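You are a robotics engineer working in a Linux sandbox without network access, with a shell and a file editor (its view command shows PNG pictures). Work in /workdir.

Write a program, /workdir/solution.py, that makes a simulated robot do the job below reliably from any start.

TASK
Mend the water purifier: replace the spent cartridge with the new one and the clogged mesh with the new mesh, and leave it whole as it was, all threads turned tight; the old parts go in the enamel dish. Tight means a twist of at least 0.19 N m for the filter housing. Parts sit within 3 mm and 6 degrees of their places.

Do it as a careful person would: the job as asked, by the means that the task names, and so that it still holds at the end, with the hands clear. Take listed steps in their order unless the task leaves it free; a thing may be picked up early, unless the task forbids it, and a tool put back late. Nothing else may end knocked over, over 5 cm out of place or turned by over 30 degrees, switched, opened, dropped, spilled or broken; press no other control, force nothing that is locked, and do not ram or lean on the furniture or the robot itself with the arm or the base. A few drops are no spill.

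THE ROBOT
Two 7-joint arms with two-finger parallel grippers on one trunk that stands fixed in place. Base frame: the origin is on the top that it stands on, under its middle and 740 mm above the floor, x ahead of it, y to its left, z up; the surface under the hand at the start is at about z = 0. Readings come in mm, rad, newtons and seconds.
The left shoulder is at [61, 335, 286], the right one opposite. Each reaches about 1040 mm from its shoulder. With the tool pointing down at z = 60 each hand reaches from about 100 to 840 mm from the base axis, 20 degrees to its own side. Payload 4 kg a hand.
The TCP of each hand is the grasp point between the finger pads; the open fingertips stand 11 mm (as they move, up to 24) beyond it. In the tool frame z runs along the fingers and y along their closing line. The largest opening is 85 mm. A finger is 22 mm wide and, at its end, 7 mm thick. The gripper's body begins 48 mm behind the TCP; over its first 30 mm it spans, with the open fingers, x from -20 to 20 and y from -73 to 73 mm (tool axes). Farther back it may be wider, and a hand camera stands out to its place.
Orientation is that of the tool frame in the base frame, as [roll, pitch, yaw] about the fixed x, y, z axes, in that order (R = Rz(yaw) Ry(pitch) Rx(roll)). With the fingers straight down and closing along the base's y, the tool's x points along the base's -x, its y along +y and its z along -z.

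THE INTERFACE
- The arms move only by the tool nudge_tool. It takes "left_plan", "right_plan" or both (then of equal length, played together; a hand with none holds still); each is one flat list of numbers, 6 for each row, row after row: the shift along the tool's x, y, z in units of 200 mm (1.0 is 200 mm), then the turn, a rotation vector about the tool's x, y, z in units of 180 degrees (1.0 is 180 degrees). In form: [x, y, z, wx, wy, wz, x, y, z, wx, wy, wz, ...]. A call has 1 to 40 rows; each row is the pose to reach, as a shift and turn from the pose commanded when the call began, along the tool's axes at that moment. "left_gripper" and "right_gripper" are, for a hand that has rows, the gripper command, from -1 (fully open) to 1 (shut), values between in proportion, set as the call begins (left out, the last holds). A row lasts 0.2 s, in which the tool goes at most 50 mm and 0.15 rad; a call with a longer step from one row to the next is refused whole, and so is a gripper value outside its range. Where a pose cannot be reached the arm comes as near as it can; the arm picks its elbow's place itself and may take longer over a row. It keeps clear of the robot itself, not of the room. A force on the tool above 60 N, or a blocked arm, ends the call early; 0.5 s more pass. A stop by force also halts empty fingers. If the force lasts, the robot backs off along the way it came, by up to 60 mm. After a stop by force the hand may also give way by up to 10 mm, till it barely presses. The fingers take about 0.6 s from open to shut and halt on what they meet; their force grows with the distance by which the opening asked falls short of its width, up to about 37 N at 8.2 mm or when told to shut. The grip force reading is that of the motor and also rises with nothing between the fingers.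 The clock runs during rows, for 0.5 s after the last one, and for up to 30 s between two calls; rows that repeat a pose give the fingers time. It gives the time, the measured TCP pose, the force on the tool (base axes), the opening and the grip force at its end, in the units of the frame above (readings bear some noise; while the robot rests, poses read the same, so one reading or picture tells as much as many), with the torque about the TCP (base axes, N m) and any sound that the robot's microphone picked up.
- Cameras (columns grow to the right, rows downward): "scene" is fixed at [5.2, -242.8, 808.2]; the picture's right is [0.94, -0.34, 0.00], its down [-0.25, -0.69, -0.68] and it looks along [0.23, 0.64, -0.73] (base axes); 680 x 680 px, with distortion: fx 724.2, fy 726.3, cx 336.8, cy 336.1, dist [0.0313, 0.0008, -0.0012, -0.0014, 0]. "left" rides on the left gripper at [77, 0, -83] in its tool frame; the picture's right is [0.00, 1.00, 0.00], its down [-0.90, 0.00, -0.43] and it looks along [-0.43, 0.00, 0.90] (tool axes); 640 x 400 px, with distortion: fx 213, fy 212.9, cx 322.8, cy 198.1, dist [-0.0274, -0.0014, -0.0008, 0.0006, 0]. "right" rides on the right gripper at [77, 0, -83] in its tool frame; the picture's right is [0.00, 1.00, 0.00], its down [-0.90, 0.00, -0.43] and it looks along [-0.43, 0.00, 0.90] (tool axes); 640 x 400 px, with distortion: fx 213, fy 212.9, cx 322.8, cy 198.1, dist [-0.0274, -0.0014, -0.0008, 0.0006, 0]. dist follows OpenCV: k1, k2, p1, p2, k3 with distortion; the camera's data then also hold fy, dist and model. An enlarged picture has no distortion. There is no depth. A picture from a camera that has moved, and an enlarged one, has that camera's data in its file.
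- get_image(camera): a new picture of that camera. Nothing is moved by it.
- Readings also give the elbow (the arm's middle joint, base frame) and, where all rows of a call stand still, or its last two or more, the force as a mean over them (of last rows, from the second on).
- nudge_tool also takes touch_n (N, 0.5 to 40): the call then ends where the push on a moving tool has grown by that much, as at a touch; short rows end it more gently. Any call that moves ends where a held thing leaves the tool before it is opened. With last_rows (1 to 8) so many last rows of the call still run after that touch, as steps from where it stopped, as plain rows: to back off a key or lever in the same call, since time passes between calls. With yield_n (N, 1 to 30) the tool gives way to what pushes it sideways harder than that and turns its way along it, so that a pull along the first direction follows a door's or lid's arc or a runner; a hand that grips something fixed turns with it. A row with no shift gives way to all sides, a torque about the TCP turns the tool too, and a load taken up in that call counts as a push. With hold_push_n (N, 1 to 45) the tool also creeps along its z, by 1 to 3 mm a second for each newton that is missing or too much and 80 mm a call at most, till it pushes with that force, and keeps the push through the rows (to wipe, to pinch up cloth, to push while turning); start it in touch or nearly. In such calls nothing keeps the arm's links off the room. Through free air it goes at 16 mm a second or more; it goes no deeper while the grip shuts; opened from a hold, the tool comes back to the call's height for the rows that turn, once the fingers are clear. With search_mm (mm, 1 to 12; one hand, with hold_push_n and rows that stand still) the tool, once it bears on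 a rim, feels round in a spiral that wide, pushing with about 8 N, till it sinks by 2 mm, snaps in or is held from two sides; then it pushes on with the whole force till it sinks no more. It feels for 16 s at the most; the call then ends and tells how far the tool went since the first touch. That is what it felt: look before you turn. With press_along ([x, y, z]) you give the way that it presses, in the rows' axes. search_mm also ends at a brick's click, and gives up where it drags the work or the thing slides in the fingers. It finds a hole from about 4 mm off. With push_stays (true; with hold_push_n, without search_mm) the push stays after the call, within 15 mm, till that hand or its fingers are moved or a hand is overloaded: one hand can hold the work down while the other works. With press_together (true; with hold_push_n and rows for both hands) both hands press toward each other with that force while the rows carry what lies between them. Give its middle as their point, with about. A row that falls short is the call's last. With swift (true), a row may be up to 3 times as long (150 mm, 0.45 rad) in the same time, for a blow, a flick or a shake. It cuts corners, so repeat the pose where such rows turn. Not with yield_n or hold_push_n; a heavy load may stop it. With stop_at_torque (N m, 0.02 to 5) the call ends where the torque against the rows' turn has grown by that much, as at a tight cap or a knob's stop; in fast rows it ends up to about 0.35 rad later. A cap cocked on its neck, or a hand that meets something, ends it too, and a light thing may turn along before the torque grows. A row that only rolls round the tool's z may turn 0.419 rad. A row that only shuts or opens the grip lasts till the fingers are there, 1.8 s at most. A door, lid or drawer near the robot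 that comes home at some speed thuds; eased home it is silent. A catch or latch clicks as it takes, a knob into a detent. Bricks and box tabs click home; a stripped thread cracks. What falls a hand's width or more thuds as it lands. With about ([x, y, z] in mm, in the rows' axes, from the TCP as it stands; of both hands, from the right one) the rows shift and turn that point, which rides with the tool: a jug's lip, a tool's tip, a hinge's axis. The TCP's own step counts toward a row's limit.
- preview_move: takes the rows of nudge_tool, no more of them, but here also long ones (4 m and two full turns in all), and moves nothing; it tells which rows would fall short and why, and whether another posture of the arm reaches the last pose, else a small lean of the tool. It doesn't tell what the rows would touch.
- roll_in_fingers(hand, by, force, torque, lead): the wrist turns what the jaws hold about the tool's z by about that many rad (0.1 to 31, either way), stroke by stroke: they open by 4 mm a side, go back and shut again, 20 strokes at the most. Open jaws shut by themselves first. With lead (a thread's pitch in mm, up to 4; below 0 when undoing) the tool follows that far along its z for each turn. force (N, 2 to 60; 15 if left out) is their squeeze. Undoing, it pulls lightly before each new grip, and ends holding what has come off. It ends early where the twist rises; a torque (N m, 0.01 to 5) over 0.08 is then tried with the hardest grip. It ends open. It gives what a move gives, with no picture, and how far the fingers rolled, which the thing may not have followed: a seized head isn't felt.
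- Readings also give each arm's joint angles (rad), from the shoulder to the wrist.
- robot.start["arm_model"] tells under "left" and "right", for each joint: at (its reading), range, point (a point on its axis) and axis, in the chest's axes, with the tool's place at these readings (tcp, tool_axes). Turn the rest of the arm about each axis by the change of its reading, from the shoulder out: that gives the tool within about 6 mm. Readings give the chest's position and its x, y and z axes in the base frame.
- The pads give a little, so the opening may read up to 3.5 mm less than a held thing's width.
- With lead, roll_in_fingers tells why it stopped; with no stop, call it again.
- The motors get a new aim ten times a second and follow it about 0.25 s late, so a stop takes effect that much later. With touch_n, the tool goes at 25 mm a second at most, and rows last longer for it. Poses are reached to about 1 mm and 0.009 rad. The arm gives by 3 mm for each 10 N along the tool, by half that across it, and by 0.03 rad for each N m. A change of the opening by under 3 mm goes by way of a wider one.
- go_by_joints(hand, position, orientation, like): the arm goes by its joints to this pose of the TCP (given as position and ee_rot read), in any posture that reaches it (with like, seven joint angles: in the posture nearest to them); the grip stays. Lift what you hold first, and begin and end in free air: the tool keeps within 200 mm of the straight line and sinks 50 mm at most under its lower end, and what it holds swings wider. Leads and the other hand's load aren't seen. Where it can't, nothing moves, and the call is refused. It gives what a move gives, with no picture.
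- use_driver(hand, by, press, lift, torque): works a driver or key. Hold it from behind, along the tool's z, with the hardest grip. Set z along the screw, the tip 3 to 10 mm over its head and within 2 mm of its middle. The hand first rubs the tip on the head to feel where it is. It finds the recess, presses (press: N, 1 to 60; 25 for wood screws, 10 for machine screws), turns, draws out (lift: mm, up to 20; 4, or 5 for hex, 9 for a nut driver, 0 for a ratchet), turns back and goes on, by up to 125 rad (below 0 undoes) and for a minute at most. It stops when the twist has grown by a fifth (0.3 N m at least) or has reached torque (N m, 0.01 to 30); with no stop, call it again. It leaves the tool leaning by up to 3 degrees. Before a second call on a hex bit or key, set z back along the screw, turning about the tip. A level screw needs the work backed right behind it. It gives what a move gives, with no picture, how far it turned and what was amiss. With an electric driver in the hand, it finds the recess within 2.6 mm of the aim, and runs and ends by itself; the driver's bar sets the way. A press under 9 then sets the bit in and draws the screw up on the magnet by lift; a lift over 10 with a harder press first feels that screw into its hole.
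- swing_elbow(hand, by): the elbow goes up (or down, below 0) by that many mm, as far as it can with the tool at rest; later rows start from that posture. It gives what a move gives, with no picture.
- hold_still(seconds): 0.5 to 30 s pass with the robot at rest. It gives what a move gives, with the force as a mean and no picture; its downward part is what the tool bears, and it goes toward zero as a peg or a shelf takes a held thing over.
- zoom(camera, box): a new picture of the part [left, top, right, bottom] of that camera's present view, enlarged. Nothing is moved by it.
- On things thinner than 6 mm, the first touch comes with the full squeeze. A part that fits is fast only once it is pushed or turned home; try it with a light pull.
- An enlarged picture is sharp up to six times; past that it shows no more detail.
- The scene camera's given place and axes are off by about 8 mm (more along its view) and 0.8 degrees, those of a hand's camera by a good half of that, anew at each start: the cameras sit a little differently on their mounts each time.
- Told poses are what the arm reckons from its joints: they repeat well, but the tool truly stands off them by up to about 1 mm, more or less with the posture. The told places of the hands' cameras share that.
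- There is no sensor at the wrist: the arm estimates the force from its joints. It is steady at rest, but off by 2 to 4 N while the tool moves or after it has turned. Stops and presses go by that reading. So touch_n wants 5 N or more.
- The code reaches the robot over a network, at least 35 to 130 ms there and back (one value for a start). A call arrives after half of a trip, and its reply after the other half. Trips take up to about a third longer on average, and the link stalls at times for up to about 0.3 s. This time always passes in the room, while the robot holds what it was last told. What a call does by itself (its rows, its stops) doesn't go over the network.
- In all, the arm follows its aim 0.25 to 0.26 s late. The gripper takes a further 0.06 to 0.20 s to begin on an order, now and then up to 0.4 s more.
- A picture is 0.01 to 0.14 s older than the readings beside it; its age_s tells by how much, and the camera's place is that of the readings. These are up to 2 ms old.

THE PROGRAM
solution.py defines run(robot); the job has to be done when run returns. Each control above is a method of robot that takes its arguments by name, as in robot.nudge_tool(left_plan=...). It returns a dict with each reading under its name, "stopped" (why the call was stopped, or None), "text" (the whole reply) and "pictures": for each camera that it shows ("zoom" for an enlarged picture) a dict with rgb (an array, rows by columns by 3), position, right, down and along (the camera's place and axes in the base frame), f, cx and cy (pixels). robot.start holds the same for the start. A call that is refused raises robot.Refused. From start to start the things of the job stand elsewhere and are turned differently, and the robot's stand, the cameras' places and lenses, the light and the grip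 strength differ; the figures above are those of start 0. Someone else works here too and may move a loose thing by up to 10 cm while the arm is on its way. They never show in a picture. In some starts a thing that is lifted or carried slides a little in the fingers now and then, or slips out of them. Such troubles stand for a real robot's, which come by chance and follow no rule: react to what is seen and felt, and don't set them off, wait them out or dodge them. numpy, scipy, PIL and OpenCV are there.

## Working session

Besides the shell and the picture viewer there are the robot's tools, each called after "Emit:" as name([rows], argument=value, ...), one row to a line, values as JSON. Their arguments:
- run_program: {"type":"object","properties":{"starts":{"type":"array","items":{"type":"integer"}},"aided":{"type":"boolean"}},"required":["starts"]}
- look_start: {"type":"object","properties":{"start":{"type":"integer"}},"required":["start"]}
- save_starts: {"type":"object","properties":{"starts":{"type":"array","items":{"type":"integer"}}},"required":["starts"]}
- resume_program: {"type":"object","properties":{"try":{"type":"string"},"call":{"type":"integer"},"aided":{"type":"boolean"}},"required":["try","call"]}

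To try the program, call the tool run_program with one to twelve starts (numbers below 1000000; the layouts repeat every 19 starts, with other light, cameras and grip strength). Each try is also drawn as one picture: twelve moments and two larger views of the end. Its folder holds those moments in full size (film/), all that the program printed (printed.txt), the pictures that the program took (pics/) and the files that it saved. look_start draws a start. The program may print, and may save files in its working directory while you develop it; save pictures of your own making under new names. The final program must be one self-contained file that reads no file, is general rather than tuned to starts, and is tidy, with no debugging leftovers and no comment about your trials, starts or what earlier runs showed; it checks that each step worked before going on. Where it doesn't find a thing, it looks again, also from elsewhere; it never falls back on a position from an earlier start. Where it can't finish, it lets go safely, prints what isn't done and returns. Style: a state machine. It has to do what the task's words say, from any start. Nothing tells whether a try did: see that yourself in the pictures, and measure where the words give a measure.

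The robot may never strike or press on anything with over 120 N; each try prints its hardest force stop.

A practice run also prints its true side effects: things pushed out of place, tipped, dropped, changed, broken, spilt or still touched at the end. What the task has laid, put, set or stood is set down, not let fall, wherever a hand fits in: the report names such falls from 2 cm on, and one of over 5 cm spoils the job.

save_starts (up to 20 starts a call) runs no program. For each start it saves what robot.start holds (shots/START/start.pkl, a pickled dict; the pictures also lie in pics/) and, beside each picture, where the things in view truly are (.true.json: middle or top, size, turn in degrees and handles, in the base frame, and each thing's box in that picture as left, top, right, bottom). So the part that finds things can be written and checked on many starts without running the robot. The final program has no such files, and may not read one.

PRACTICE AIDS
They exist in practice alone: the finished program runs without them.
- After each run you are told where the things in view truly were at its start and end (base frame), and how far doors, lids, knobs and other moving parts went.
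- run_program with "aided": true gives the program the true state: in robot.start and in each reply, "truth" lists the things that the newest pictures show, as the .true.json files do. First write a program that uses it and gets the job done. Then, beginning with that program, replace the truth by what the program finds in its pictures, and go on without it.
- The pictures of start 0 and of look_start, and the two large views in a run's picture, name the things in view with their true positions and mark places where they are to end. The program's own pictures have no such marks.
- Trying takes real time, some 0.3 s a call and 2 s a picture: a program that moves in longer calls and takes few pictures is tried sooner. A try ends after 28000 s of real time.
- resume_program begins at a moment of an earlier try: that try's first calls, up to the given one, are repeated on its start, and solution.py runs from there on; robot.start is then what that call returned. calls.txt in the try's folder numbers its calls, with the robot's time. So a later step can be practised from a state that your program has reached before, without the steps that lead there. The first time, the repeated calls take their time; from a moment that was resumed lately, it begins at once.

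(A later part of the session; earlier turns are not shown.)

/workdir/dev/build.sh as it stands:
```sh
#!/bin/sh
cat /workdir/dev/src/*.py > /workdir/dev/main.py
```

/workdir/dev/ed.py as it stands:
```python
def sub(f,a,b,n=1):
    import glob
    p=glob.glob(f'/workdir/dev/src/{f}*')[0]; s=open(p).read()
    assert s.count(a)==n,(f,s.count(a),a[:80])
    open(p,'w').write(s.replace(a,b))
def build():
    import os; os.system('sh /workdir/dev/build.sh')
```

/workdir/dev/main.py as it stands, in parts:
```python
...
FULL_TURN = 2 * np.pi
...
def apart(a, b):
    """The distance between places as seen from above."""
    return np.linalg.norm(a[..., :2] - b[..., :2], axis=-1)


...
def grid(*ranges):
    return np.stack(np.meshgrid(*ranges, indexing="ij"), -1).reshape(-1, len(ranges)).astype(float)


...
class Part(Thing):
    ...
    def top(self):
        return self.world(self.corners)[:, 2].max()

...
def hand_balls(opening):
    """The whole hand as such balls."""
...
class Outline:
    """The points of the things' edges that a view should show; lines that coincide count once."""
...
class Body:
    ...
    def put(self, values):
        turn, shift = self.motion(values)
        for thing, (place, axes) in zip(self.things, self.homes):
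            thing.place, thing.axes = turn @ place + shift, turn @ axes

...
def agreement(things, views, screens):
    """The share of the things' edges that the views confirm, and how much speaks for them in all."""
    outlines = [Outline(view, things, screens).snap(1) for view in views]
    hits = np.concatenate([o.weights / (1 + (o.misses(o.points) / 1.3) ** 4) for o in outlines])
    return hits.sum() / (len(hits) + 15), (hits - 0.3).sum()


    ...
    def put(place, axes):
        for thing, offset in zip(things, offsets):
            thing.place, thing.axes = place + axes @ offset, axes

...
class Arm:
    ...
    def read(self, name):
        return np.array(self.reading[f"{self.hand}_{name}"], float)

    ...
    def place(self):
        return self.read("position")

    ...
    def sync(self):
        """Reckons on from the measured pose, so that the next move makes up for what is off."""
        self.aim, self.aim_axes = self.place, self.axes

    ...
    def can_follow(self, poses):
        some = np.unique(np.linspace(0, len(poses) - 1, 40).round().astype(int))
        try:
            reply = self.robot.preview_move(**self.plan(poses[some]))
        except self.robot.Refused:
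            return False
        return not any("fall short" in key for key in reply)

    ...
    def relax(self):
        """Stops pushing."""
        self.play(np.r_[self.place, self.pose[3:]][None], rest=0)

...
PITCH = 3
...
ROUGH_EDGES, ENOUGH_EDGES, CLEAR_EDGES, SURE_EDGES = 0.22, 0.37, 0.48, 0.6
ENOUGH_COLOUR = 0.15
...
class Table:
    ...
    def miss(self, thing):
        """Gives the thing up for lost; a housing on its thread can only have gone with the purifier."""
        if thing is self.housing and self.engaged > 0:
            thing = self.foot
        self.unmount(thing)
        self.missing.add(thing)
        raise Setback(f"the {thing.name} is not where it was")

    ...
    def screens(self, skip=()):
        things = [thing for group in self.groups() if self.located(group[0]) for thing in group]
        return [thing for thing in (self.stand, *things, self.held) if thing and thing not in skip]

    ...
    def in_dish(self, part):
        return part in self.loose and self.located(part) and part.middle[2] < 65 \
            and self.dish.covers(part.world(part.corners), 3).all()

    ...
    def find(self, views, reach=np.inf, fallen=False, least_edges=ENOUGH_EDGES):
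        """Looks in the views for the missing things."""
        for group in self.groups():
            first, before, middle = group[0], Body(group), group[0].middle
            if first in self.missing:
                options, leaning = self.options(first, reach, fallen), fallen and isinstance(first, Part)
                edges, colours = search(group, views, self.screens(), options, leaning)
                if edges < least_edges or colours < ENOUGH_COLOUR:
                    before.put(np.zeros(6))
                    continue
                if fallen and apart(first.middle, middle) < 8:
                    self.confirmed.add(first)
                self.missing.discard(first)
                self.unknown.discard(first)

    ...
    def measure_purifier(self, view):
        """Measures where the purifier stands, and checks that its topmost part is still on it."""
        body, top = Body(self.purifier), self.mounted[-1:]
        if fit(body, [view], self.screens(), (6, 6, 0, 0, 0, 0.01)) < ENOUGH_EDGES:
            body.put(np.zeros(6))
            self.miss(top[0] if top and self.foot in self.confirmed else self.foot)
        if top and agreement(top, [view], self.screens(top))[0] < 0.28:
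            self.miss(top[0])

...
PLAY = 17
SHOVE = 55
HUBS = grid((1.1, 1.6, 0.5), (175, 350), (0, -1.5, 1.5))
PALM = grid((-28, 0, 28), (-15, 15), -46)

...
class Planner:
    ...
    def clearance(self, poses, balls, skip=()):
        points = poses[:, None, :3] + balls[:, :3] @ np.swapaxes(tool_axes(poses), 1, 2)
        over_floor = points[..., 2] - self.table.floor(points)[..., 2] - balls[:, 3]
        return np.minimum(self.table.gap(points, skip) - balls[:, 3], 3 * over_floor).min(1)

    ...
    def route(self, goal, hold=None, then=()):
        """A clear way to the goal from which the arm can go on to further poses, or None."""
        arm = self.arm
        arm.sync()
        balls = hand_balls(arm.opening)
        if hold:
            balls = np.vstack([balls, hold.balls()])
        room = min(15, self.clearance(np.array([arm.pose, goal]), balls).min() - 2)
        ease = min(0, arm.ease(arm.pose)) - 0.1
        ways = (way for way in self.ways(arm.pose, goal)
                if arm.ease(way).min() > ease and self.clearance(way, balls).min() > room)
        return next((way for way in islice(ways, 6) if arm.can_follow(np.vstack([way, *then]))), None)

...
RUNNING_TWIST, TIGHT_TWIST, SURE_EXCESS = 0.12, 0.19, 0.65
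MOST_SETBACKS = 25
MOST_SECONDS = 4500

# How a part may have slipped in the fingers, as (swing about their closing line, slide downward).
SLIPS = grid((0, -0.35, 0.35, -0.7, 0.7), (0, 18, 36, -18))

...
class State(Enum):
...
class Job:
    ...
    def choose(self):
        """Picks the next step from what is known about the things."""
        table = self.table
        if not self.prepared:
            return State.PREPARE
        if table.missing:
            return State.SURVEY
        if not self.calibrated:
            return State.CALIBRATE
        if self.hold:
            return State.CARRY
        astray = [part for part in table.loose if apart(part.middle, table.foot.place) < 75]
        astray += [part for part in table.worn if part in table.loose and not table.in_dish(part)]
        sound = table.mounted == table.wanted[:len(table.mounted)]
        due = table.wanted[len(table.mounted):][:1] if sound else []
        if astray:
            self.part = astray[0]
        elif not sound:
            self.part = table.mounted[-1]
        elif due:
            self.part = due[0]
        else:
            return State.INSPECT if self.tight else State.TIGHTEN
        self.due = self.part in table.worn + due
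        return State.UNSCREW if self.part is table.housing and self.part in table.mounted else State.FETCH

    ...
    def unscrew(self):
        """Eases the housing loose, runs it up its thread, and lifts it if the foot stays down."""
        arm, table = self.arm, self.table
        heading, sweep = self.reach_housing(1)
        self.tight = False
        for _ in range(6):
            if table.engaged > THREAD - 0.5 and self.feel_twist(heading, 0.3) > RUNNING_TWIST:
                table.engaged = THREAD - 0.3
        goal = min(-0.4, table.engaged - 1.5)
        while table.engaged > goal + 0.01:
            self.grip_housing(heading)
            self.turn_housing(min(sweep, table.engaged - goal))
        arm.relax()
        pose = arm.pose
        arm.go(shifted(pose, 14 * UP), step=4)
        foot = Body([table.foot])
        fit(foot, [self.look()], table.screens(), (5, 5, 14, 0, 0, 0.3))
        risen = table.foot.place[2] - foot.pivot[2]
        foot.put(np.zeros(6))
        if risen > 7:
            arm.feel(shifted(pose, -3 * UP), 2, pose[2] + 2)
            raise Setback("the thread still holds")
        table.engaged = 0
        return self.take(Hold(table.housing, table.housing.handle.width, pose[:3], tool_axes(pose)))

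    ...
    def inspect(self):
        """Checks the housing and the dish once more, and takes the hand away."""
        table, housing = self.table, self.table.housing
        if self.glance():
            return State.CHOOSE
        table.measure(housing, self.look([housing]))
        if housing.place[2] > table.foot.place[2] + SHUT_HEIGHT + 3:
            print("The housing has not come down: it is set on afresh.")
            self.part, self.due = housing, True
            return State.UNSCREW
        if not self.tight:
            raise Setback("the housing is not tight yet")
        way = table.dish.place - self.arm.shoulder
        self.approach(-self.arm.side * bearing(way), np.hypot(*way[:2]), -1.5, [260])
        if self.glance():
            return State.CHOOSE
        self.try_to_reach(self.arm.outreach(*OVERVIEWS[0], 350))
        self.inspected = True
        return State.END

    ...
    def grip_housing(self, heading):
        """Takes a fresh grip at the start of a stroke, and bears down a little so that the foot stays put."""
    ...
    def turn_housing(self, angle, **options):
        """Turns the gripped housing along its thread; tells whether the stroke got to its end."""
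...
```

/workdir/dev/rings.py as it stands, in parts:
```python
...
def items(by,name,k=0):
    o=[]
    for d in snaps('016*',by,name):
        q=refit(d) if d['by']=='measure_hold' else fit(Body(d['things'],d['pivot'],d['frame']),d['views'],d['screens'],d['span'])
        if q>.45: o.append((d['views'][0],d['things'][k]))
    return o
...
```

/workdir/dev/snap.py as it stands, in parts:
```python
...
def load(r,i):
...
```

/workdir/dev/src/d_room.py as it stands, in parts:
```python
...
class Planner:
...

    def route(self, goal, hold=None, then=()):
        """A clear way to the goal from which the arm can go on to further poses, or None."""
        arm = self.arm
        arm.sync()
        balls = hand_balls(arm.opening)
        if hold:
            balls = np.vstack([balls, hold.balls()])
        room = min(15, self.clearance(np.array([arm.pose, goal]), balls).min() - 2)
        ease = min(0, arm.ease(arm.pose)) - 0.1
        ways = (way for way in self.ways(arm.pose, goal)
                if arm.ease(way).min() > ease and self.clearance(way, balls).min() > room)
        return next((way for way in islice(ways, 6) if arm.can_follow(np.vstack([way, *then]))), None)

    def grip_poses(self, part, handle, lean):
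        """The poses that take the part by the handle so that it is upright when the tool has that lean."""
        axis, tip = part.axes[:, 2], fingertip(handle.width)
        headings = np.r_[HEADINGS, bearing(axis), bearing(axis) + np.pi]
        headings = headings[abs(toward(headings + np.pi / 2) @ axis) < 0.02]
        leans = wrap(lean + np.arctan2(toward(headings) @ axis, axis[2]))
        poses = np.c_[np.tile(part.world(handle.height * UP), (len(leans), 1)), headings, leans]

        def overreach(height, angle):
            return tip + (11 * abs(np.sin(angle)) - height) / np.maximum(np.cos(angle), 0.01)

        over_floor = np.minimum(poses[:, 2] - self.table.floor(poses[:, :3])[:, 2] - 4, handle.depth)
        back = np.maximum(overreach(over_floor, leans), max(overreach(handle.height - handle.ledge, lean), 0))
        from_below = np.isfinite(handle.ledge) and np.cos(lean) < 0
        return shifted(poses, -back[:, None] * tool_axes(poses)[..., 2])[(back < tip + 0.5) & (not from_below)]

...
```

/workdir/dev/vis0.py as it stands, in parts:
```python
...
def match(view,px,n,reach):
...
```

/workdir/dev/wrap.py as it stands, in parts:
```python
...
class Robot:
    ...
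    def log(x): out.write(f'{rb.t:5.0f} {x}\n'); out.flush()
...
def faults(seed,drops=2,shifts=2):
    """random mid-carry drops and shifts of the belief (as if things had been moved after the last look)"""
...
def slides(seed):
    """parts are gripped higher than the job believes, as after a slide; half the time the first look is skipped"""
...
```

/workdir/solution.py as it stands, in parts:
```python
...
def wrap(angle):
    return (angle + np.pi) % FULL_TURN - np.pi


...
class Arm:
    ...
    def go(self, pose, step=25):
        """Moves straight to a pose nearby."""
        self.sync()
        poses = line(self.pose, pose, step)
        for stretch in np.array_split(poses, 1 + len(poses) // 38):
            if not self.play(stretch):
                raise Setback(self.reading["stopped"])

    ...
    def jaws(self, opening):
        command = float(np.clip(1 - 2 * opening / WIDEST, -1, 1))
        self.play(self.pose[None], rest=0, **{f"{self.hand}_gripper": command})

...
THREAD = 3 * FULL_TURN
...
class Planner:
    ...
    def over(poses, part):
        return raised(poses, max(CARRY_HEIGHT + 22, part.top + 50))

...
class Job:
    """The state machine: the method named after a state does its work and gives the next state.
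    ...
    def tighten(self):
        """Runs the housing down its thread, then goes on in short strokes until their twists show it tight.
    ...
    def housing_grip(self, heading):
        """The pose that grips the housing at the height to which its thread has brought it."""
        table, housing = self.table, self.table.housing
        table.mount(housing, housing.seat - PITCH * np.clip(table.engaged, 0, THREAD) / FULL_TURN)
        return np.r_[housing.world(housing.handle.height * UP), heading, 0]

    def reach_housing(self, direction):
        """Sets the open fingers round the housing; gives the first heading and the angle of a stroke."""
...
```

```bash
cd /workdir/dev; cat > /tmp/m.py <<'E'
from snap import *
import re,collections
out=collections.defaultdict(list)
for r in sorted(glob.glob('/workdir/runs/02[12357]_*')):
    for l in open(r+'/log.txt'):
        m=re.match(r'\s*\d+ s(\d+) measure_purifier \S+ q([\d.]+) d\[(.*?)\]',l)
        if not m: continue
        d=load(r,int(m[1])); top=d['things'][2:][-1:]
        if not top: continue
        for t in d['things']: t.place=t.place+np.array(m[3].split(','),float)
        v=d['views'][0]; sc=[s for s in d['screens'] if s not in top]
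        o=Outline(v,top,sc); a=agreement(top,[v],sc)[0]; out[top[0].name].append((o.share,a))
        if o.share<.6 or a<.45: print(r[14:],m[1],top[0].name,m[2],f'share {o.share:.2f} n {len(o.points)} a {a:.2f}')
for k,a in out.items(): print(k,len(a),np.percentile(a,[0,5,50],axis=0).T.ravel())
E
python - < /tmp/m.py
```

```text
021_start114 36 clogged mesh 0.59 share 0.56 n 330 a 0.54
021_start115 37 clogged mesh 0.56 share 0.56 n 331 a 0.40
021_start115 98 new mesh 0.56 share 0.56 n 333 a 0.58
021_start116 36 clogged mesh 0.60 share 0.56 n 337 a 0.54
021_start116 91 new mesh 0.59 share 0.56 n 336 a 0.64
021_start117 37 clogged mesh 0.68 share 0.55 n 342 a 0.65
021_start117 90 new mesh 0.64 share 0.56 n 330 a 0.69
021_start118 39 clogged mesh 0.65 share 0.57 n 328 a 0.54
021_start118 119 new mesh 0.58 share 0.56 n 331 a 0.61
021_start119 36 clogged mesh 0.72 share 0.57 n 335 a 0.68
021_start120 41 clogged mesh 0.60 share 0.57 n 331 a 0.65
021_start120 103 new mesh 0.63 share 0.56 n 334 a 0.64
021_start121 52 clogged mesh 0.70 share 0.55 n 335 a 0.65
021_start121 132 new mesh 0.62 share 0.56 n 332 a 0.70
021_start122 39 clogged mesh 0.66 share 0.57 n 335 a 0.65
021_start122 106 new mesh 0.64 share 0.57 n 337 a 0.72
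021_start124 34 clogged mesh 0.65 share 0.57 n 331 a 0.47
021_start124 90 new mesh 0.63 share 0.56 n 333 a 0.71
021_start126 37 clogged mesh 0.71 share 0.57 n 331 a 0.64
021_start131 40 clogged mesh 0.67 share 0.57 n 333 a 0.62
022_start133 43 clogged mesh 0.67 share 0.56 n 339 a 0.61
022_start134 43 clogged mesh 0.62 share 0.56 n 322 a 0.66
022_start134 189 new mesh 0.65 share 0.56 n 330 a 0.70
022_start134 266 retainer 0.65 share 0.35 n 116 a 0.67
022_start135 51 clogged mesh 0.56 share 0.57 n 331 a 0.63
022_start135 204 new mesh 0.59 share 0.56 n 335 a 0.63
022_start136 64 clogged mesh 0.59 share 0.56 n 337 a 0.55
022_start137 47 clogged mesh 0.65 share 0.56 n 319 a 0.61
022_start138 43 clogged mesh 0.63 share 0.57 n 342 a 0.58
022_start138 219 new mesh 0.59 share 0.56 n 335 a 0.64
022_start138 250 retainer 0.64 share 0.52 n 170 a 0.67
022_start138 268 retainer 0.65 share 0.48 n 161 a 0.69
022_start138 286 retainer 0.67 share 0.48 n 158 a 0.69
022_start138 304 retainer 0.70 share 0.51 n 163 a 0.71
022_start138 322 retainer 0.67 share 0.50 n 161 a 0.66
022_start138 340 retainer 0.71 share 0.53 n 170 a 0.71
022_start138 358 retainer 0.67 share 0.51 n 166 a 0.66
022_start138 376 retainer 0.65 share 0.50 n 165 a 0.64
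022_start138 394 retainer 0.64 share 0.52 n 171 a 0.64
022_start138 412 retainer 0.71 share 0.52 n 167 a 0.69
022_start139 47 clogged mesh 0.67 share 0.57 n 328 a 0.66
022_start139 206 new mesh 0.62 share 0.56 n 331 a 0.64
022_start139 241 retainer 0.54 share 0.14 n 49 a 0.58
022_start140 73 clogged mesh 0.64 share 0.56 n 345 a 0.61
022_start140 237 new mesh 0.61 share 0.56 n 335 a 0.62
023_start133 42 clogged mesh 0.66 share 0.60 n 314 a 0.64
023_start136 63 clogged mesh 0.64 share 0.55 n 335 a 0.58
023_start136 216 new mesh 0.62 share 0.56 n 334 a 0.65
023_start138 43 clogged mesh 0.60 share 0.56 n 333 a 0.55
023_start141 59 clogged mesh 0.63 share 0.56 n 330 a 0.51
023_start141 230 new mesh 0.54 share 0.56 n 331 a 0.54
023_start142 42 clogged mesh 0.56 share 0.56 n 330 a 0.59
023_start142 149 new mesh 0.53 share 0.56 n 334 a 0.49
023_start143 39 clogged mesh 0.60 share 0.57 n 335 a 0.64
023_start143 153 new mesh 0.56 share 0.56 n 341 a 0.65
023_start144 68 clogged mesh 0.61 share 0.55 n 346 a 0.56
023_start144 225 new mesh 0.56 share 0.56 n 333 a 0.51
023_start145 57 clogged mesh 0.63 share 0.56 n 328 a 0.68
023_start145 220 new mesh 0.61 share 0.56 n 328 a 0.63
025_start200 39 clogged mesh 0.64 share 0.56 n 328 a 0.60
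025_start200 115 new mesh 0.58 share 0.56 n 339 a 0.67
025_start203 46 clogged mesh 0.64 share 0.56 n 331 a 0.58
025_start203 115 new mesh 0.63 share 0.56 n 336 a 0.54
025_start205 48 clogged mesh 0.63 share 0.57 n 334 a 0.58
025_start205 131 new mesh 0.65 share 0.56 n 335 a 0.61
025_start208 43 clogged mesh 0.64 share 0.56 n 338 a 0.62
027_start146 44 clogged mesh 0.67 share 0.56 n 345 a 0.60
027_start146 199 new mesh 0.64 share 0.56 n 330 a 0.62
027_start147 40 clogged mesh 0.62 share 0.57 n 338 a 0.63
027_start147 199 new mesh 0.59 share 0.57 n 332 a 0.63
027_start148 45 clogged mesh 0.69 share 0.56 n 334 a 0.67
027_start148 220 new mesh 0.65 share 0.55 n 328 a 0.63
027_start149 40 clogged mesh 0.64 share 0.56 n 332 a 0.57
027_start149 199 new mesh 0.64 share 0.56 n 330 a 0.68
027_start150 43 clogged mesh 0.68 share 0.57 n 335 a 0.62
027_start150 226 new mesh 0.68 share 0.56 n 337 a 0.68
027_start151 40 clogged mesh 0.66 share 0.56 n 340 a 0.63
027_start151 196 new mesh 0.66 share 0.56 n 331 a 0.69
027_start152 43 clogged mesh 0.65 share 0.55 n 334 a 0.57
027_start153 43 clogged mesh 0.66 share 0.57 n 337 a 0.66
027_start153 209 new mesh 0.57 share 0.56 n 336 a 0.54
027_start153 247 retainer 0.68 share 0.00 n 0 a 0.00
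027_start153 259 new mesh 0.65 share 0.43 n 293 a 0.67
filter housing 83 [1.   1.   1.   0.66 0.71 0.81]
retainer 89 [0.   0.49 1.   0.   0.65 0.75]
clogged mesh 40 [0.55 0.55 0.56 0.4  0.51 0.61]
spent cartridge 43 [0.9  0.9  0.9  0.58 0.61 0.67]
new cartridge 40 [0.66 0.7  0.93 0.6  0.63 0.68]
new mesh 38 [0.43 0.56 0.56 0.49 0.53 0.64]
```

```bash
cd /workdir/dev; cat > /tmp/m.py <<'E'
from ed import *
sub('d_','''        """Measures where the purifier stands, and checks that its topmost part is still on it."""''',
'''        """Measures where the purifier stands, and checks that its topmost part, if in sight, is still on it."""''')
sub('d_','''        if top and agreement(top, [view], self.screens(top))[0] < 0.28:
''','''        screens = self.screens(top)
        if top and Outline(view, top, screens).share > 0.25 and agreement(top, [view], screens)[0] < 0.28:
''')
sub('d_','''                if edges < least_edges or colours < ENOUGH_COLOUR:
                    before.put(np.zeros(6))
                    continue
                if fallen and apart(first.middle, middle) < 8:
''','''                unmoved = fallen and apart(first.middle, middle) < 8
                if edges < (ENOUGH_EDGES if unmoved else least_edges) or colours < ENOUGH_COLOUR:
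                    before.put(np.zeros(6))
                    continue
                if unmoved:
''')
sub('d_','''SHOVE = 55
''','''SHOVE = 55
SLIDE = 36
''')
sub('d_','''        """A clear way to the goal from which the arm can go on to further poses, or None."""
        arm = self.arm
        arm.sync()
        balls = hand_balls(arm.opening)
        if hold:
            balls = np.vstack([balls, hold.balls()])
        room = min(15, self.clearance(np.array([arm.pose, goal]), balls).min() - 2)
        ease = min(0, arm.ease(arm.pose)) - 0.1
        ways = (way for way in self.ways(arm.pose, goal)
                if arm.ease(way).min() > ease and self.clearance(way, balls).min() > room)
''','''        """A way to the goal and on to further poses that is clear even if the held part slides, or None."""
        arm = self.arm
        arm.sync()
        shapes = [hand_balls(arm.opening)]
        if hold:
            shapes = [np.vstack([*shapes, hold.balls()]), hold.balls() + [0, 0, SLIDE, 0]]
        rooms = [min(15, self.clearance(np.array([arm.pose, goal]), balls).min() - 2) for balls in shapes]
        ease = min(0, arm.ease(arm.pose)) - 0.1
        ways = (way for way in self.ways(arm.pose, goal) if arm.ease(way).min() > ease
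                and all(self.clearance(way, balls).min() > room for balls, room in zip(shapes, rooms)))
''')
sub('e_','(0, 18, 36, -18))','np.linspace(-SLIDE / 2, SLIDE, 4))')
sub('e_','grid((0, -0.35, 0.35, -0.7, 0.7),','grid(np.linspace(-0.7, 0.7, 5),')
sub('e_','''        if self.hold:
            return State.CARRY
        astray = [part for part in table.loose if apart(part.middle, table.foot.place) < 75]
        astray += [part for part in table.worn if part in table.loose and not table.in_dish(part)]
        sound = table.mounted == table.wanted[:len(table.mounted)]
        due = table.wanted[len(table.mounted):][:1] if sound else []
''','''        sound = table.mounted == table.wanted[:len(table.mounted)]
        due = table.wanted[len(table.mounted):][:1] if sound else []
        if self.hold:
            self.due = self.due and self.part in table.worn + due
            return State.CARRY
        astray = [part for part in table.loose if apart(part.middle, table.foot.place) < 75]
        astray += [part for part in table.worn if part in table.loose and not table.in_dish(part)]
''')
sub('e_','''State.UNSCREW if self.part is table.housing and self.part in table.mounted else State.FETCH''',
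'''State.UNSCREW if self.part is table.housing and table.engaged > 0 else State.FETCH''')
sub('e_','''        goal = min(-0.4, table.engaged - 1.5)
        while table.engaged > goal + 0.01:
            self.grip_housing(heading)
            self.turn_housing(min(sweep, table.engaged - goal))
        arm.relax()
''','''        while table.engaged > 0.01 - OVERRUN:
            self.grip_housing(heading)
            self.turn_housing(min(sweep, table.engaged + OVERRUN))
        table.engaged = UNSURE_THREAD
        arm.relax()
''')
sub('e_','''MOST_SETBACKS = 25
''','''MOST_SETBACKS = 25
''')
sub('e_','''# How a part may have slipped''','''# The housing is turned this far past its thread's end; until it is seen to come off, some thread may be left.
OVERRUN, UNSURE_THREAD = 0.4, 1.1

# How a part may have slipped''')
sub('e_','''            self.part, self.due = housing, True
            return State.UNSCREW
''','''            self.part, self.due, self.tight = housing, True, False
            table.engaged = max(housing.seat - 1.5 - housing.place[2], 0) / PITCH * FULL_TURN
            return State.UNSCREW if table.engaged else State.FETCH
''')
build()
E
python - < /tmp/m.py; cat t8.py; cat t4.py
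```

```text
# offline planner check with things moved by up to 100 mm: t8.py a b
from t4 import *
tally=collections.Counter()
for n in range(int(sys.argv[1]),int(sys.argv[2])):
    s=n%19; j=setup(s); t=j.table; t0=time.time(); out=[]; rng=np.random.default_rng(n); k=rng.choice([0,2,3,4,4,4,5,5,5,6,7])
    def shift(things):
        for _ in range(500):
            d=toward(rng.uniform(0,6.28))*rng.uniform(40,100)
            pts=np.vstack([x.world(l.corners) for x in things for l in x.solids])+d+[0,0,3]
            if t.gap(pts,things).min()>3 and pts[:,0].min()>-80: break
        else: return
        for x in things: x.place=x.place+d
        if isinstance(things[0],Part): x.place=t.floor(x.place)
        out.append(f'MOVE {things[0].name} {d[:2].round()} to {things[0].place.round()}')
    try:
        if k==0: shift(t.purifier)
        h,sw,way=j.planner.strokes(1); at(j,way[-1])
        for i,(part,due) in enumerate(((t.housing,0),(t.retainer,0),(t.worn[1],1),(t.worn[0],1),*[(p,1) for p in t.wanted])):
            if i==k and k: shift([t.dish]+[p for p in t.worn if t.in_dish(p)] if k<4 else [part])
            for _ in range(7):
                final,txt=move(j,part,due)
                if i==k or final is None: out.append(txt)
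                if final or not due and final is not None: break
            else: raise Setback('loop')
        h,sw,way=j.planner.strokes(-1)
        tally['ok']+=1
    except Setback as e: out.append('!!'+str(e)); tally['bad']+=1
    if len(out)>2 or '!!' in out[-1]: print(n,f'{time.time()-t0:.0f}s',' | '.join(out),flush=True)
print(tally)
# offline planner check on the true layouts; "t4.py fall N" tries random fallen poses
from util import *
from layouts import things
import sys,collections
def setup(s):
    class R:
        start=pickle.load(open(f'/workdir/shots/{s}/start.pkl','rb')); Refused=KeyError
        def preview_move(**k): return {}
    j=Job(R); T=things(s); t=j.table; at(j,j.arm.outreach(*OVERVIEWS[0],350))
    T.setdefault('blue tray',dict(centre={1:[295,-305],9:[84,-131]}.get(s),yaw=-90 if s==1 else -121,foot_top_z=[0])); T.setdefault('enamel dish',dict(centre=[250,320],yaw=-90,foot_top_z=[0]))
    for th,n in ((t.foot,'filter housing'),(t.leaflet,'water purifier leaflet'),(t.dish,'enamel dish'),(t.tray,'blue tray'),(t.cartridge,'cartridge'),(t.mesh,'mesh')):
        th.place=np.array([*T[n]['centre'][:2],0 if th is t.foot else T[n]['foot_top_z'][0]],float); th.axes=np.eye(3) if isinstance(th,Part) else turned(np.radians(T[n]['yaw']))
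    for p in t.mounted: t.mount(p,p.seat)
    t.unknown=set(); t.missing=set(); t.bare=lambda p:np.ones(len(p),bool); t.wall.place,t.wall.axes=t.leaflet.place,t.leaflet.axes
    return j
def at(j,pose): a=j.arm; a.reading=dict(a.reading,right_position=pose[:3],right_ee_rot=Rotation.from_matrix(tool_axes(pose)).as_euler('xyz')); a.sync()
def move(j,part,due):
    t,P=j.table,j.planner; g,way=P.pick(part,due)
    if g is None:
        a,b,way=P.shove(part); part.place=part.place+unit((b-a)[:3])*SHOVE; return None,f'SHOVE {(b-a)[:2].round()} l{a[4]}'
    hold=Hold(part,g.handle.width,g.pose[:3],tool_axes(g.pose)); t.unmount(part); t.held=part
    at(j,shifted(g.pose,(CARRY_HEIGHT-part.bottom)*UP)); d,way=P.deliver(hold,due); at(j,way[-1]); hold.follow(d.pose[:3],tool_axes(d.pose)); t.held=None
    if abs(d.tilt)<1.1: part.place,part.axes=d.spot,np.eye(3)
    if d.final and part in t.wanted: t.mount(part,part.seat)
    return d.final,f"{part.name.split()[-1][:4]} h{g.handle.height} l{g.pose[4]:.2f}>{d.pose[4]:.2f}"+(f" t{d.tilt:.1f}" if d.tilt else '')+('' if d.final else f" ({d.spot[0]:.0f},{d.spot[1]:.0f})")
if __name__=='__main__':
  fall=len(sys.argv)>1; tally=collections.Counter()
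  for n in range(int(sys.argv[2]),int(sys.argv[3])) if fall else range(19):
    s=n%19; j=setup(s); t=j.table; t0=time.time(); out=[]; rng=np.random.default_rng(n); k=rng.integers(8) if fall else -1
    try:
        h,sw,way=j.planner.strokes(1); at(j,way[-1]); out.append(f'sweep {sw:.1f}')
        for i,(part,due) in enumerate(((t.housing,0),(t.retainer,0),(t.worn[1],1),(t.worn[0],1),*[(p,1) for p in t.wanted])):
            if i==k:
                t.unmount(part); p0=part.place; tilt=rng.choice(part.rests[1:]+part.rests[1:2])
                while 1:
                    part.axes=turned(rng.uniform(0,6.3),tilt); part.place=t.floor(p0+rng.normal(0,70,3))-part.sole(part.axes)
                    if t.gap(part.world(np.vstack([loop(part.radius,h,count=12) for h in np.linspace(0,part.height,25)]))+UP/2,[part]).min()>0 and part.middle[0]>-60: break
                out=[f'FALL {part.name} {part.middle.round()} t{tilt:.1f} gap {t.gap(part.middle[None],[part])[0]:.0f}']; fp=part
                if not due and apart(part.middle,t.foot.place)>75: continue
            for _ in range(7):
                final,txt=move(j,part,due)
                if not fall or i>=k and part is fp: out.append(txt)
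                if final or not due and final is not None: break
            else: raise Setback('loop')
            if fall and i>=k and part is fp and final: break
        tally['ok']+=1
    except Setback as e: out.append('!!'+str(e)); tally['bad']+=1
    print(n,f'{time.time()-t0:.0f}s',' | '.join(out),flush=True)
  print(tally)
```

```bash
cd /workdir/dev; cat > /tmp/m.py <<'E'
from ed import *
sub('e_','max(housing.seat - 1.5 - housing.place[2], 0) / PITCH * FULL_TURN','max((housing.seat - housing.place[2]) / PITCH - 0.5, 0) * FULL_TURN')
sub('e_','self.part is table.housing and table.engaged > 0 else','self.part is table.housing and table.engaged else')
sub('d_','thing is self.housing and self.engaged > 0:','thing is self.housing and self.engaged:')
build()
E
python - < /tmp/m.py
export OMP_NUM_THREADS=1 OPENBLAS_NUM_THREADS=1
(python t4.py > /tmp/a.txt; python t8.py 0 57 > /tmp/c.txt) & python t4.py fall 0 80 > /tmp/b.txt; wait; cut -c1-250 /tmp/a.txt; grep '!!\|Counter' /tmp/b.txt /tmp/c.txt
```

```text
Still running in the background as job /tmp/bash_jobs.1000/14049234645c (pid 9450).
```

```bash
cat /tmp/bash_jobs.1000/14049234645c/stdout | cut -c1-130; cat /tmp/bash_jobs.1000/14049234645c/stderr
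```

```text
0 3s sweep 3.9 | hous h100 l0.00>0.00 (265,-72) | reta h12 l0.00>0.00 (67,180) | mesh h71 l0.25>0.25 | cart h82 l0.50>0.50 | cart 
1 3s sweep 3.9 | hous h100 l0.00>0.00 (89,153) | reta h12 l0.25>0.25 (269,-45) | mesh h71 l0.00>0.00 | cart h82 l0.00>0.00 | cart 
2 3s sweep 3.9 | hous h100 l0.00>0.00 (354,111) | reta h12 l0.00>0.00 (66,165) | mesh h71 l0.00>0.00 | cart h82 l0.25>0.25 | cart 
3 3s sweep 3.9 | hous h100 l0.00>0.00 (185,-14) | reta h12 l0.25>0.25 (185,310) | mesh h71 l0.25>0.25 | cart h82 l0.50>0.50 | cart
4 3s sweep 3.9 | hous h100 l0.00>0.00 (77,166) | reta h12 l0.00>0.00 (383,-86) | mesh h71 l0.00>0.00 | cart h82 l0.00>0.00 | cart 
5 3s sweep 3.9 | hous h100 l0.00>0.00 (337,184) | reta h12 l0.00>0.00 (445,-212) | mesh h71 l0.00>0.00 | cart h82 l-0.25>-0.25 | c
6 3s sweep 3.9 | hous h100 l0.00>0.00 (333,45) | reta h12 l0.00>0.00 (63,171) | mesh h71 l0.00>0.00 | cart h82 l0.25>0.25 | cart h
7 3s sweep 3.9 | hous h100 l0.00>0.00 (247,-73) | reta h12 l0.00>0.00 (409,-163) | mesh h71 l0.25>0.25 | cart h82 l0.50>0.50 | car
8 3s sweep 3.9 | hous h100 l0.00>0.00 (73,166) | reta h12 l0.00>0.00 (361,112) | mesh h71 l0.00>0.00 | cart h82 l0.25>0.25 | cart 
9 7s sweep 3.9 | hous h100 l0.00>0.00 (205,260) | reta h12 l0.00>0.00 (385,62) | mesh h71 l0.00>0.00 | cart h82 l0.25>0.25 | cart 
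10 3s sweep 3.9 | hous h100 l0.00>0.00 (345,156) | reta h12 l0.00>0.00 (75,138) | mesh h71 l0.00>0.00 | cart h82 l-0.25>-0.25 | ca
11 3s sweep 3.9 | hous h100 l0.00>0.00 (189,207) | reta h12 l0.00>0.00 (441,117) | mesh h71 l0.25>0.25 | cart h82 l0.50>0.50 | car
12 3s sweep 3.9 | hous h100 l0.00>0.00 (189,202) | reta h12 l0.00>0.00 (387,58) | mesh h71 l0.00>0.00 | cart h82 l0.25>0.25 | cart
13 4s sweep 3.9 | hous h100 l0.00>0.00 (384,81) | reta h12 l0.00>0.00 (204,297) | mesh h71 l0.25>0.25 | cart h82 l0.50>0.50 | cart
14 3s sweep 3.9 | hous h100 l0.00>0.00 (76,171) | reta h12 l0.00>0.00 (382,9) | mesh h71 l0.00>0.00 | cart h82 l0.25>0.25 | cart h
15 3s sweep 3.9 | hous h100 l0.00>0.00 (365,-153) | reta h12 l0.00>0.00 (77,189) | mesh h71 l0.00>0.00 | cart h82 l-0.25>-0.25 | c
16 3s sweep 3.9 | hous h100 l0.00>0.00 (233,-81) | reta h12 l0.00>0.00 (71,189) | mesh h71 l0.00>0.00 | cart h82 l0.25>0.25 | cart
17 3s sweep 3.9 | hous h100 l0.00>0.00 (64,165) | reta h12 l0.00>0.00 (460,-303) | mesh h71 l0.00>0.00 | cart h82 l0.25>0.25 | car
18 7s sweep 3.9 | !!no place for the filter housing is within reach
Counter({'ok': 18, 'bad': 1})
/tmp/b.txt:14 4s FALL retainer [ 110. -142.   16.] t2.1 gap 100 | SHOVE [-65.   5.] l0.35 | SHOVE [ -5. -65.] l0.7 | SHOVE [62. 20
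/tmp/b.txt:18 7s sweep 3.9 | !!no place for the filter housing is within reach
/tmp/b.txt:37 7s sweep 3.9 | !!no place for the filter housing is within reach
/tmp/b.txt:54 3s FALL clogged mesh [160.  51.  52.] t1.6 gap 22 | !!the clogged mesh is out of reach
/tmp/b.txt:56 7s sweep 3.9 | !!no place for the filter housing is within reach
/tmp/b.txt:75 6s sweep 3.9 | !!no place for the filter housing is within reach
/tmp/b.txt:Counter({'ok': 74, 'bad': 6})
/tmp/c.txt:18 7s !!no place for the filter housing is within reach
/tmp/c.txt:37 7s !!no place for the filter housing is within reach
/tmp/c.txt:56 7s !!no place for the filter housing is within reach
/tmp/c.txt:Counter({'ok': 54, 'bad': 3})
```

```bash
cd /workdir/dev; cat > /tmp/m.py <<'E'
from ed import *
s=open('src/d_room.py').read()
a=s.index('    def route('); b=s.index('    def grip_poses(')
s=s[:a]+'''    def route(self, goal, hold=None, then=()):
        """A clear way to the goal from which the arm can go on to further poses, or None.

        Ways that stay clear even if the held part slides down in the fingers come first.
        """
        def enough_room(balls):
            return min(15, self.clearance(np.array([arm.pose, goal]), balls).min() - 2)

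        arm = self.arm
        arm.sync()
        balls = hand_balls(arm.opening)
        if hold:
            balls = np.vstack([balls, hold.balls()])
        room, ease = enough_room(balls), min(0, arm.ease(arm.pose)) - 0.1
        ways = islice((way for way in self.ways(arm.pose, goal)
                       if arm.ease(way).min() > ease and self.clearance(way, balls).min() > room), 6)
        if hold:
            slid = hold.balls() + [0, 0, SLIDE, 0]
            ways = sorted(ways, key=lambda way: self.clearance(way, slid).min() < enough_room(slid))
        return next((way for way in ways if arm.can_follow(np.vstack([way, *then]))), None)

'''+s[b:]
open('src/d_room.py','w').write(s)
build()
E
python - < /tmp/m.py
export OMP_NUM_THREADS=1 OPENBLAS_NUM_THREADS=1
(python t4.py > /tmp/a.txt; python t8.py 0 38 > /tmp/c.txt) & python t4.py fall 0 50 > /tmp/b.txt; wait; cut -c1-50 /tmp/a.txt | tr '\n' ';'; grep '!!\|Counter' /tmp/b.txt /tmp/c.txt
```

```text
0 4s sweep 3.9 | hous h100 l0.00>0.00 (265,-72) | ;1 3s sweep 3.9 | hous h100 l0.00>0.00 (89,153) | r;2 4s sweep 3.9 | hous h100 l0.00>0.00 (354,111) | ;3 4s sweep 3.9 | hous h100 l0.00>0.00 (185,-14) | ;4 3s sweep 3.9 | hous h100 l0.00>0.00 (77,166) | r;5 4s sweep 3.9 | hous h100 l0.00>0.00 (337,184) | ;6 3s sweep 3.9 | hous h100 l0.00>0.00 (333,45) | r;7 4s sweep 3.9 | hous h100 l0.00>0.00 (247,-73) | ;8 3s sweep 3.9 | hous h100 l0.00>0.00 (73,166) | r;9 3s sweep 3.9 | hous h100 l0.00>0.00 (223,296) | ;10 3s sweep 3.9 | hous h100 l0.00>0.00 (345,156) |;11 3s sweep 3.9 | hous h100 l0.00>0.00 (189,207) |;12 3s sweep 3.9 | hous h100 l0.00>0.00 (189,202) |;13 5s sweep 3.9 | hous h100 l0.00>0.00 (384,81) | ;14 4s sweep 3.9 | hous h100 l0.00>0.00 (76,171) | ;15 4s sweep 3.9 | hous h100 l0.00>0.00 (365,-153) ;16 3s sweep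 3.9 | hous h100 l0.00>0.00 (233,-81) |;17 3s sweep 3.9 | hous h100 l0.00>0.00 (64,165) | ;18 4s sweep 3.9 | hous h100 l0.00>0.00 (282,80) | ;Counter({'ok': 19});/tmp/b.txt:14 5s FALL retainer [ 110. -142.   16.] t2.1 gap 100 | SHOVE [-65.   5.] l0.35 | SHOVE [ -5. -65.] l0.7 | SHOVE [62. 20.] l0.7 | SHOVE [-58.  30.] l0.7 | SHOVE [ 42. -50.] l0.35 | SHOVE [-42.  50.] l0.7 | SHOVE [ 42. -50.] l0.35 | !!loop
/tmp/b.txt:37 3s FALL retainer [136. 270.  16.] t2.1 gap 29 | !!the retainer is out of reach
/tmp/b.txt:Counter({'ok': 48, 'bad': 2})
/tmp/c.txt:Counter({'ok': 38})
```

```bash
cd /workdir/dev; cat >> wrap.py <<'E'

def threads(kind):
    """0: the thread is longer than believed; 1: the first tightening does nothing; 2: it ends half way"""
    def hook(job,rb,log):
        t=job.table; st={'first':True}; turn,tighten=M.Job.turn_housing,M.Job.tighten
        def turn2(self,angle,**k):
            r=turn(self,angle,**k)
            if kind==0 and angle>2 and st.pop('first',0): t.engaged-=2.5; log('!! THREAD longer')
            return r
        def tighten2(self):
            if kind and st.pop('first',0):
                h,s=self.reach_housing(-1); log('!! THREAD short')
                for _ in range(2*(kind-1)): self.grip_housing(h); self.turn_housing(-s)
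                self.arm.jaws(85); self.arm.go(self.planner.over(self.arm.pose,t.housing)); t.engaged=M.THREAD; self.housing_grip(0); return M.State.INSPECT
            return tighten(self)
        M.Job.turn_housing,M.Job.tighten=turn2,tighten2
    return hook
E
cat > stub_mix.py <<'E'
import sys, os
sys.path.insert(0, '/workdir/dev')
import wrap
def run(robot):
    wrap.M.MOST_SETBACKS = 14
    wrap.M.MOST_SECONDS = 2200
    n = int(os.getcwd().split('start')[1])
    wrap.run(robot, hook=wrap.slides(n) if n < 156 else wrap.threads(n % 3) if n < 159 else wrap.faults(n))
E
cp stub_mix.py ../solution.py
```

```text
(no output)
```

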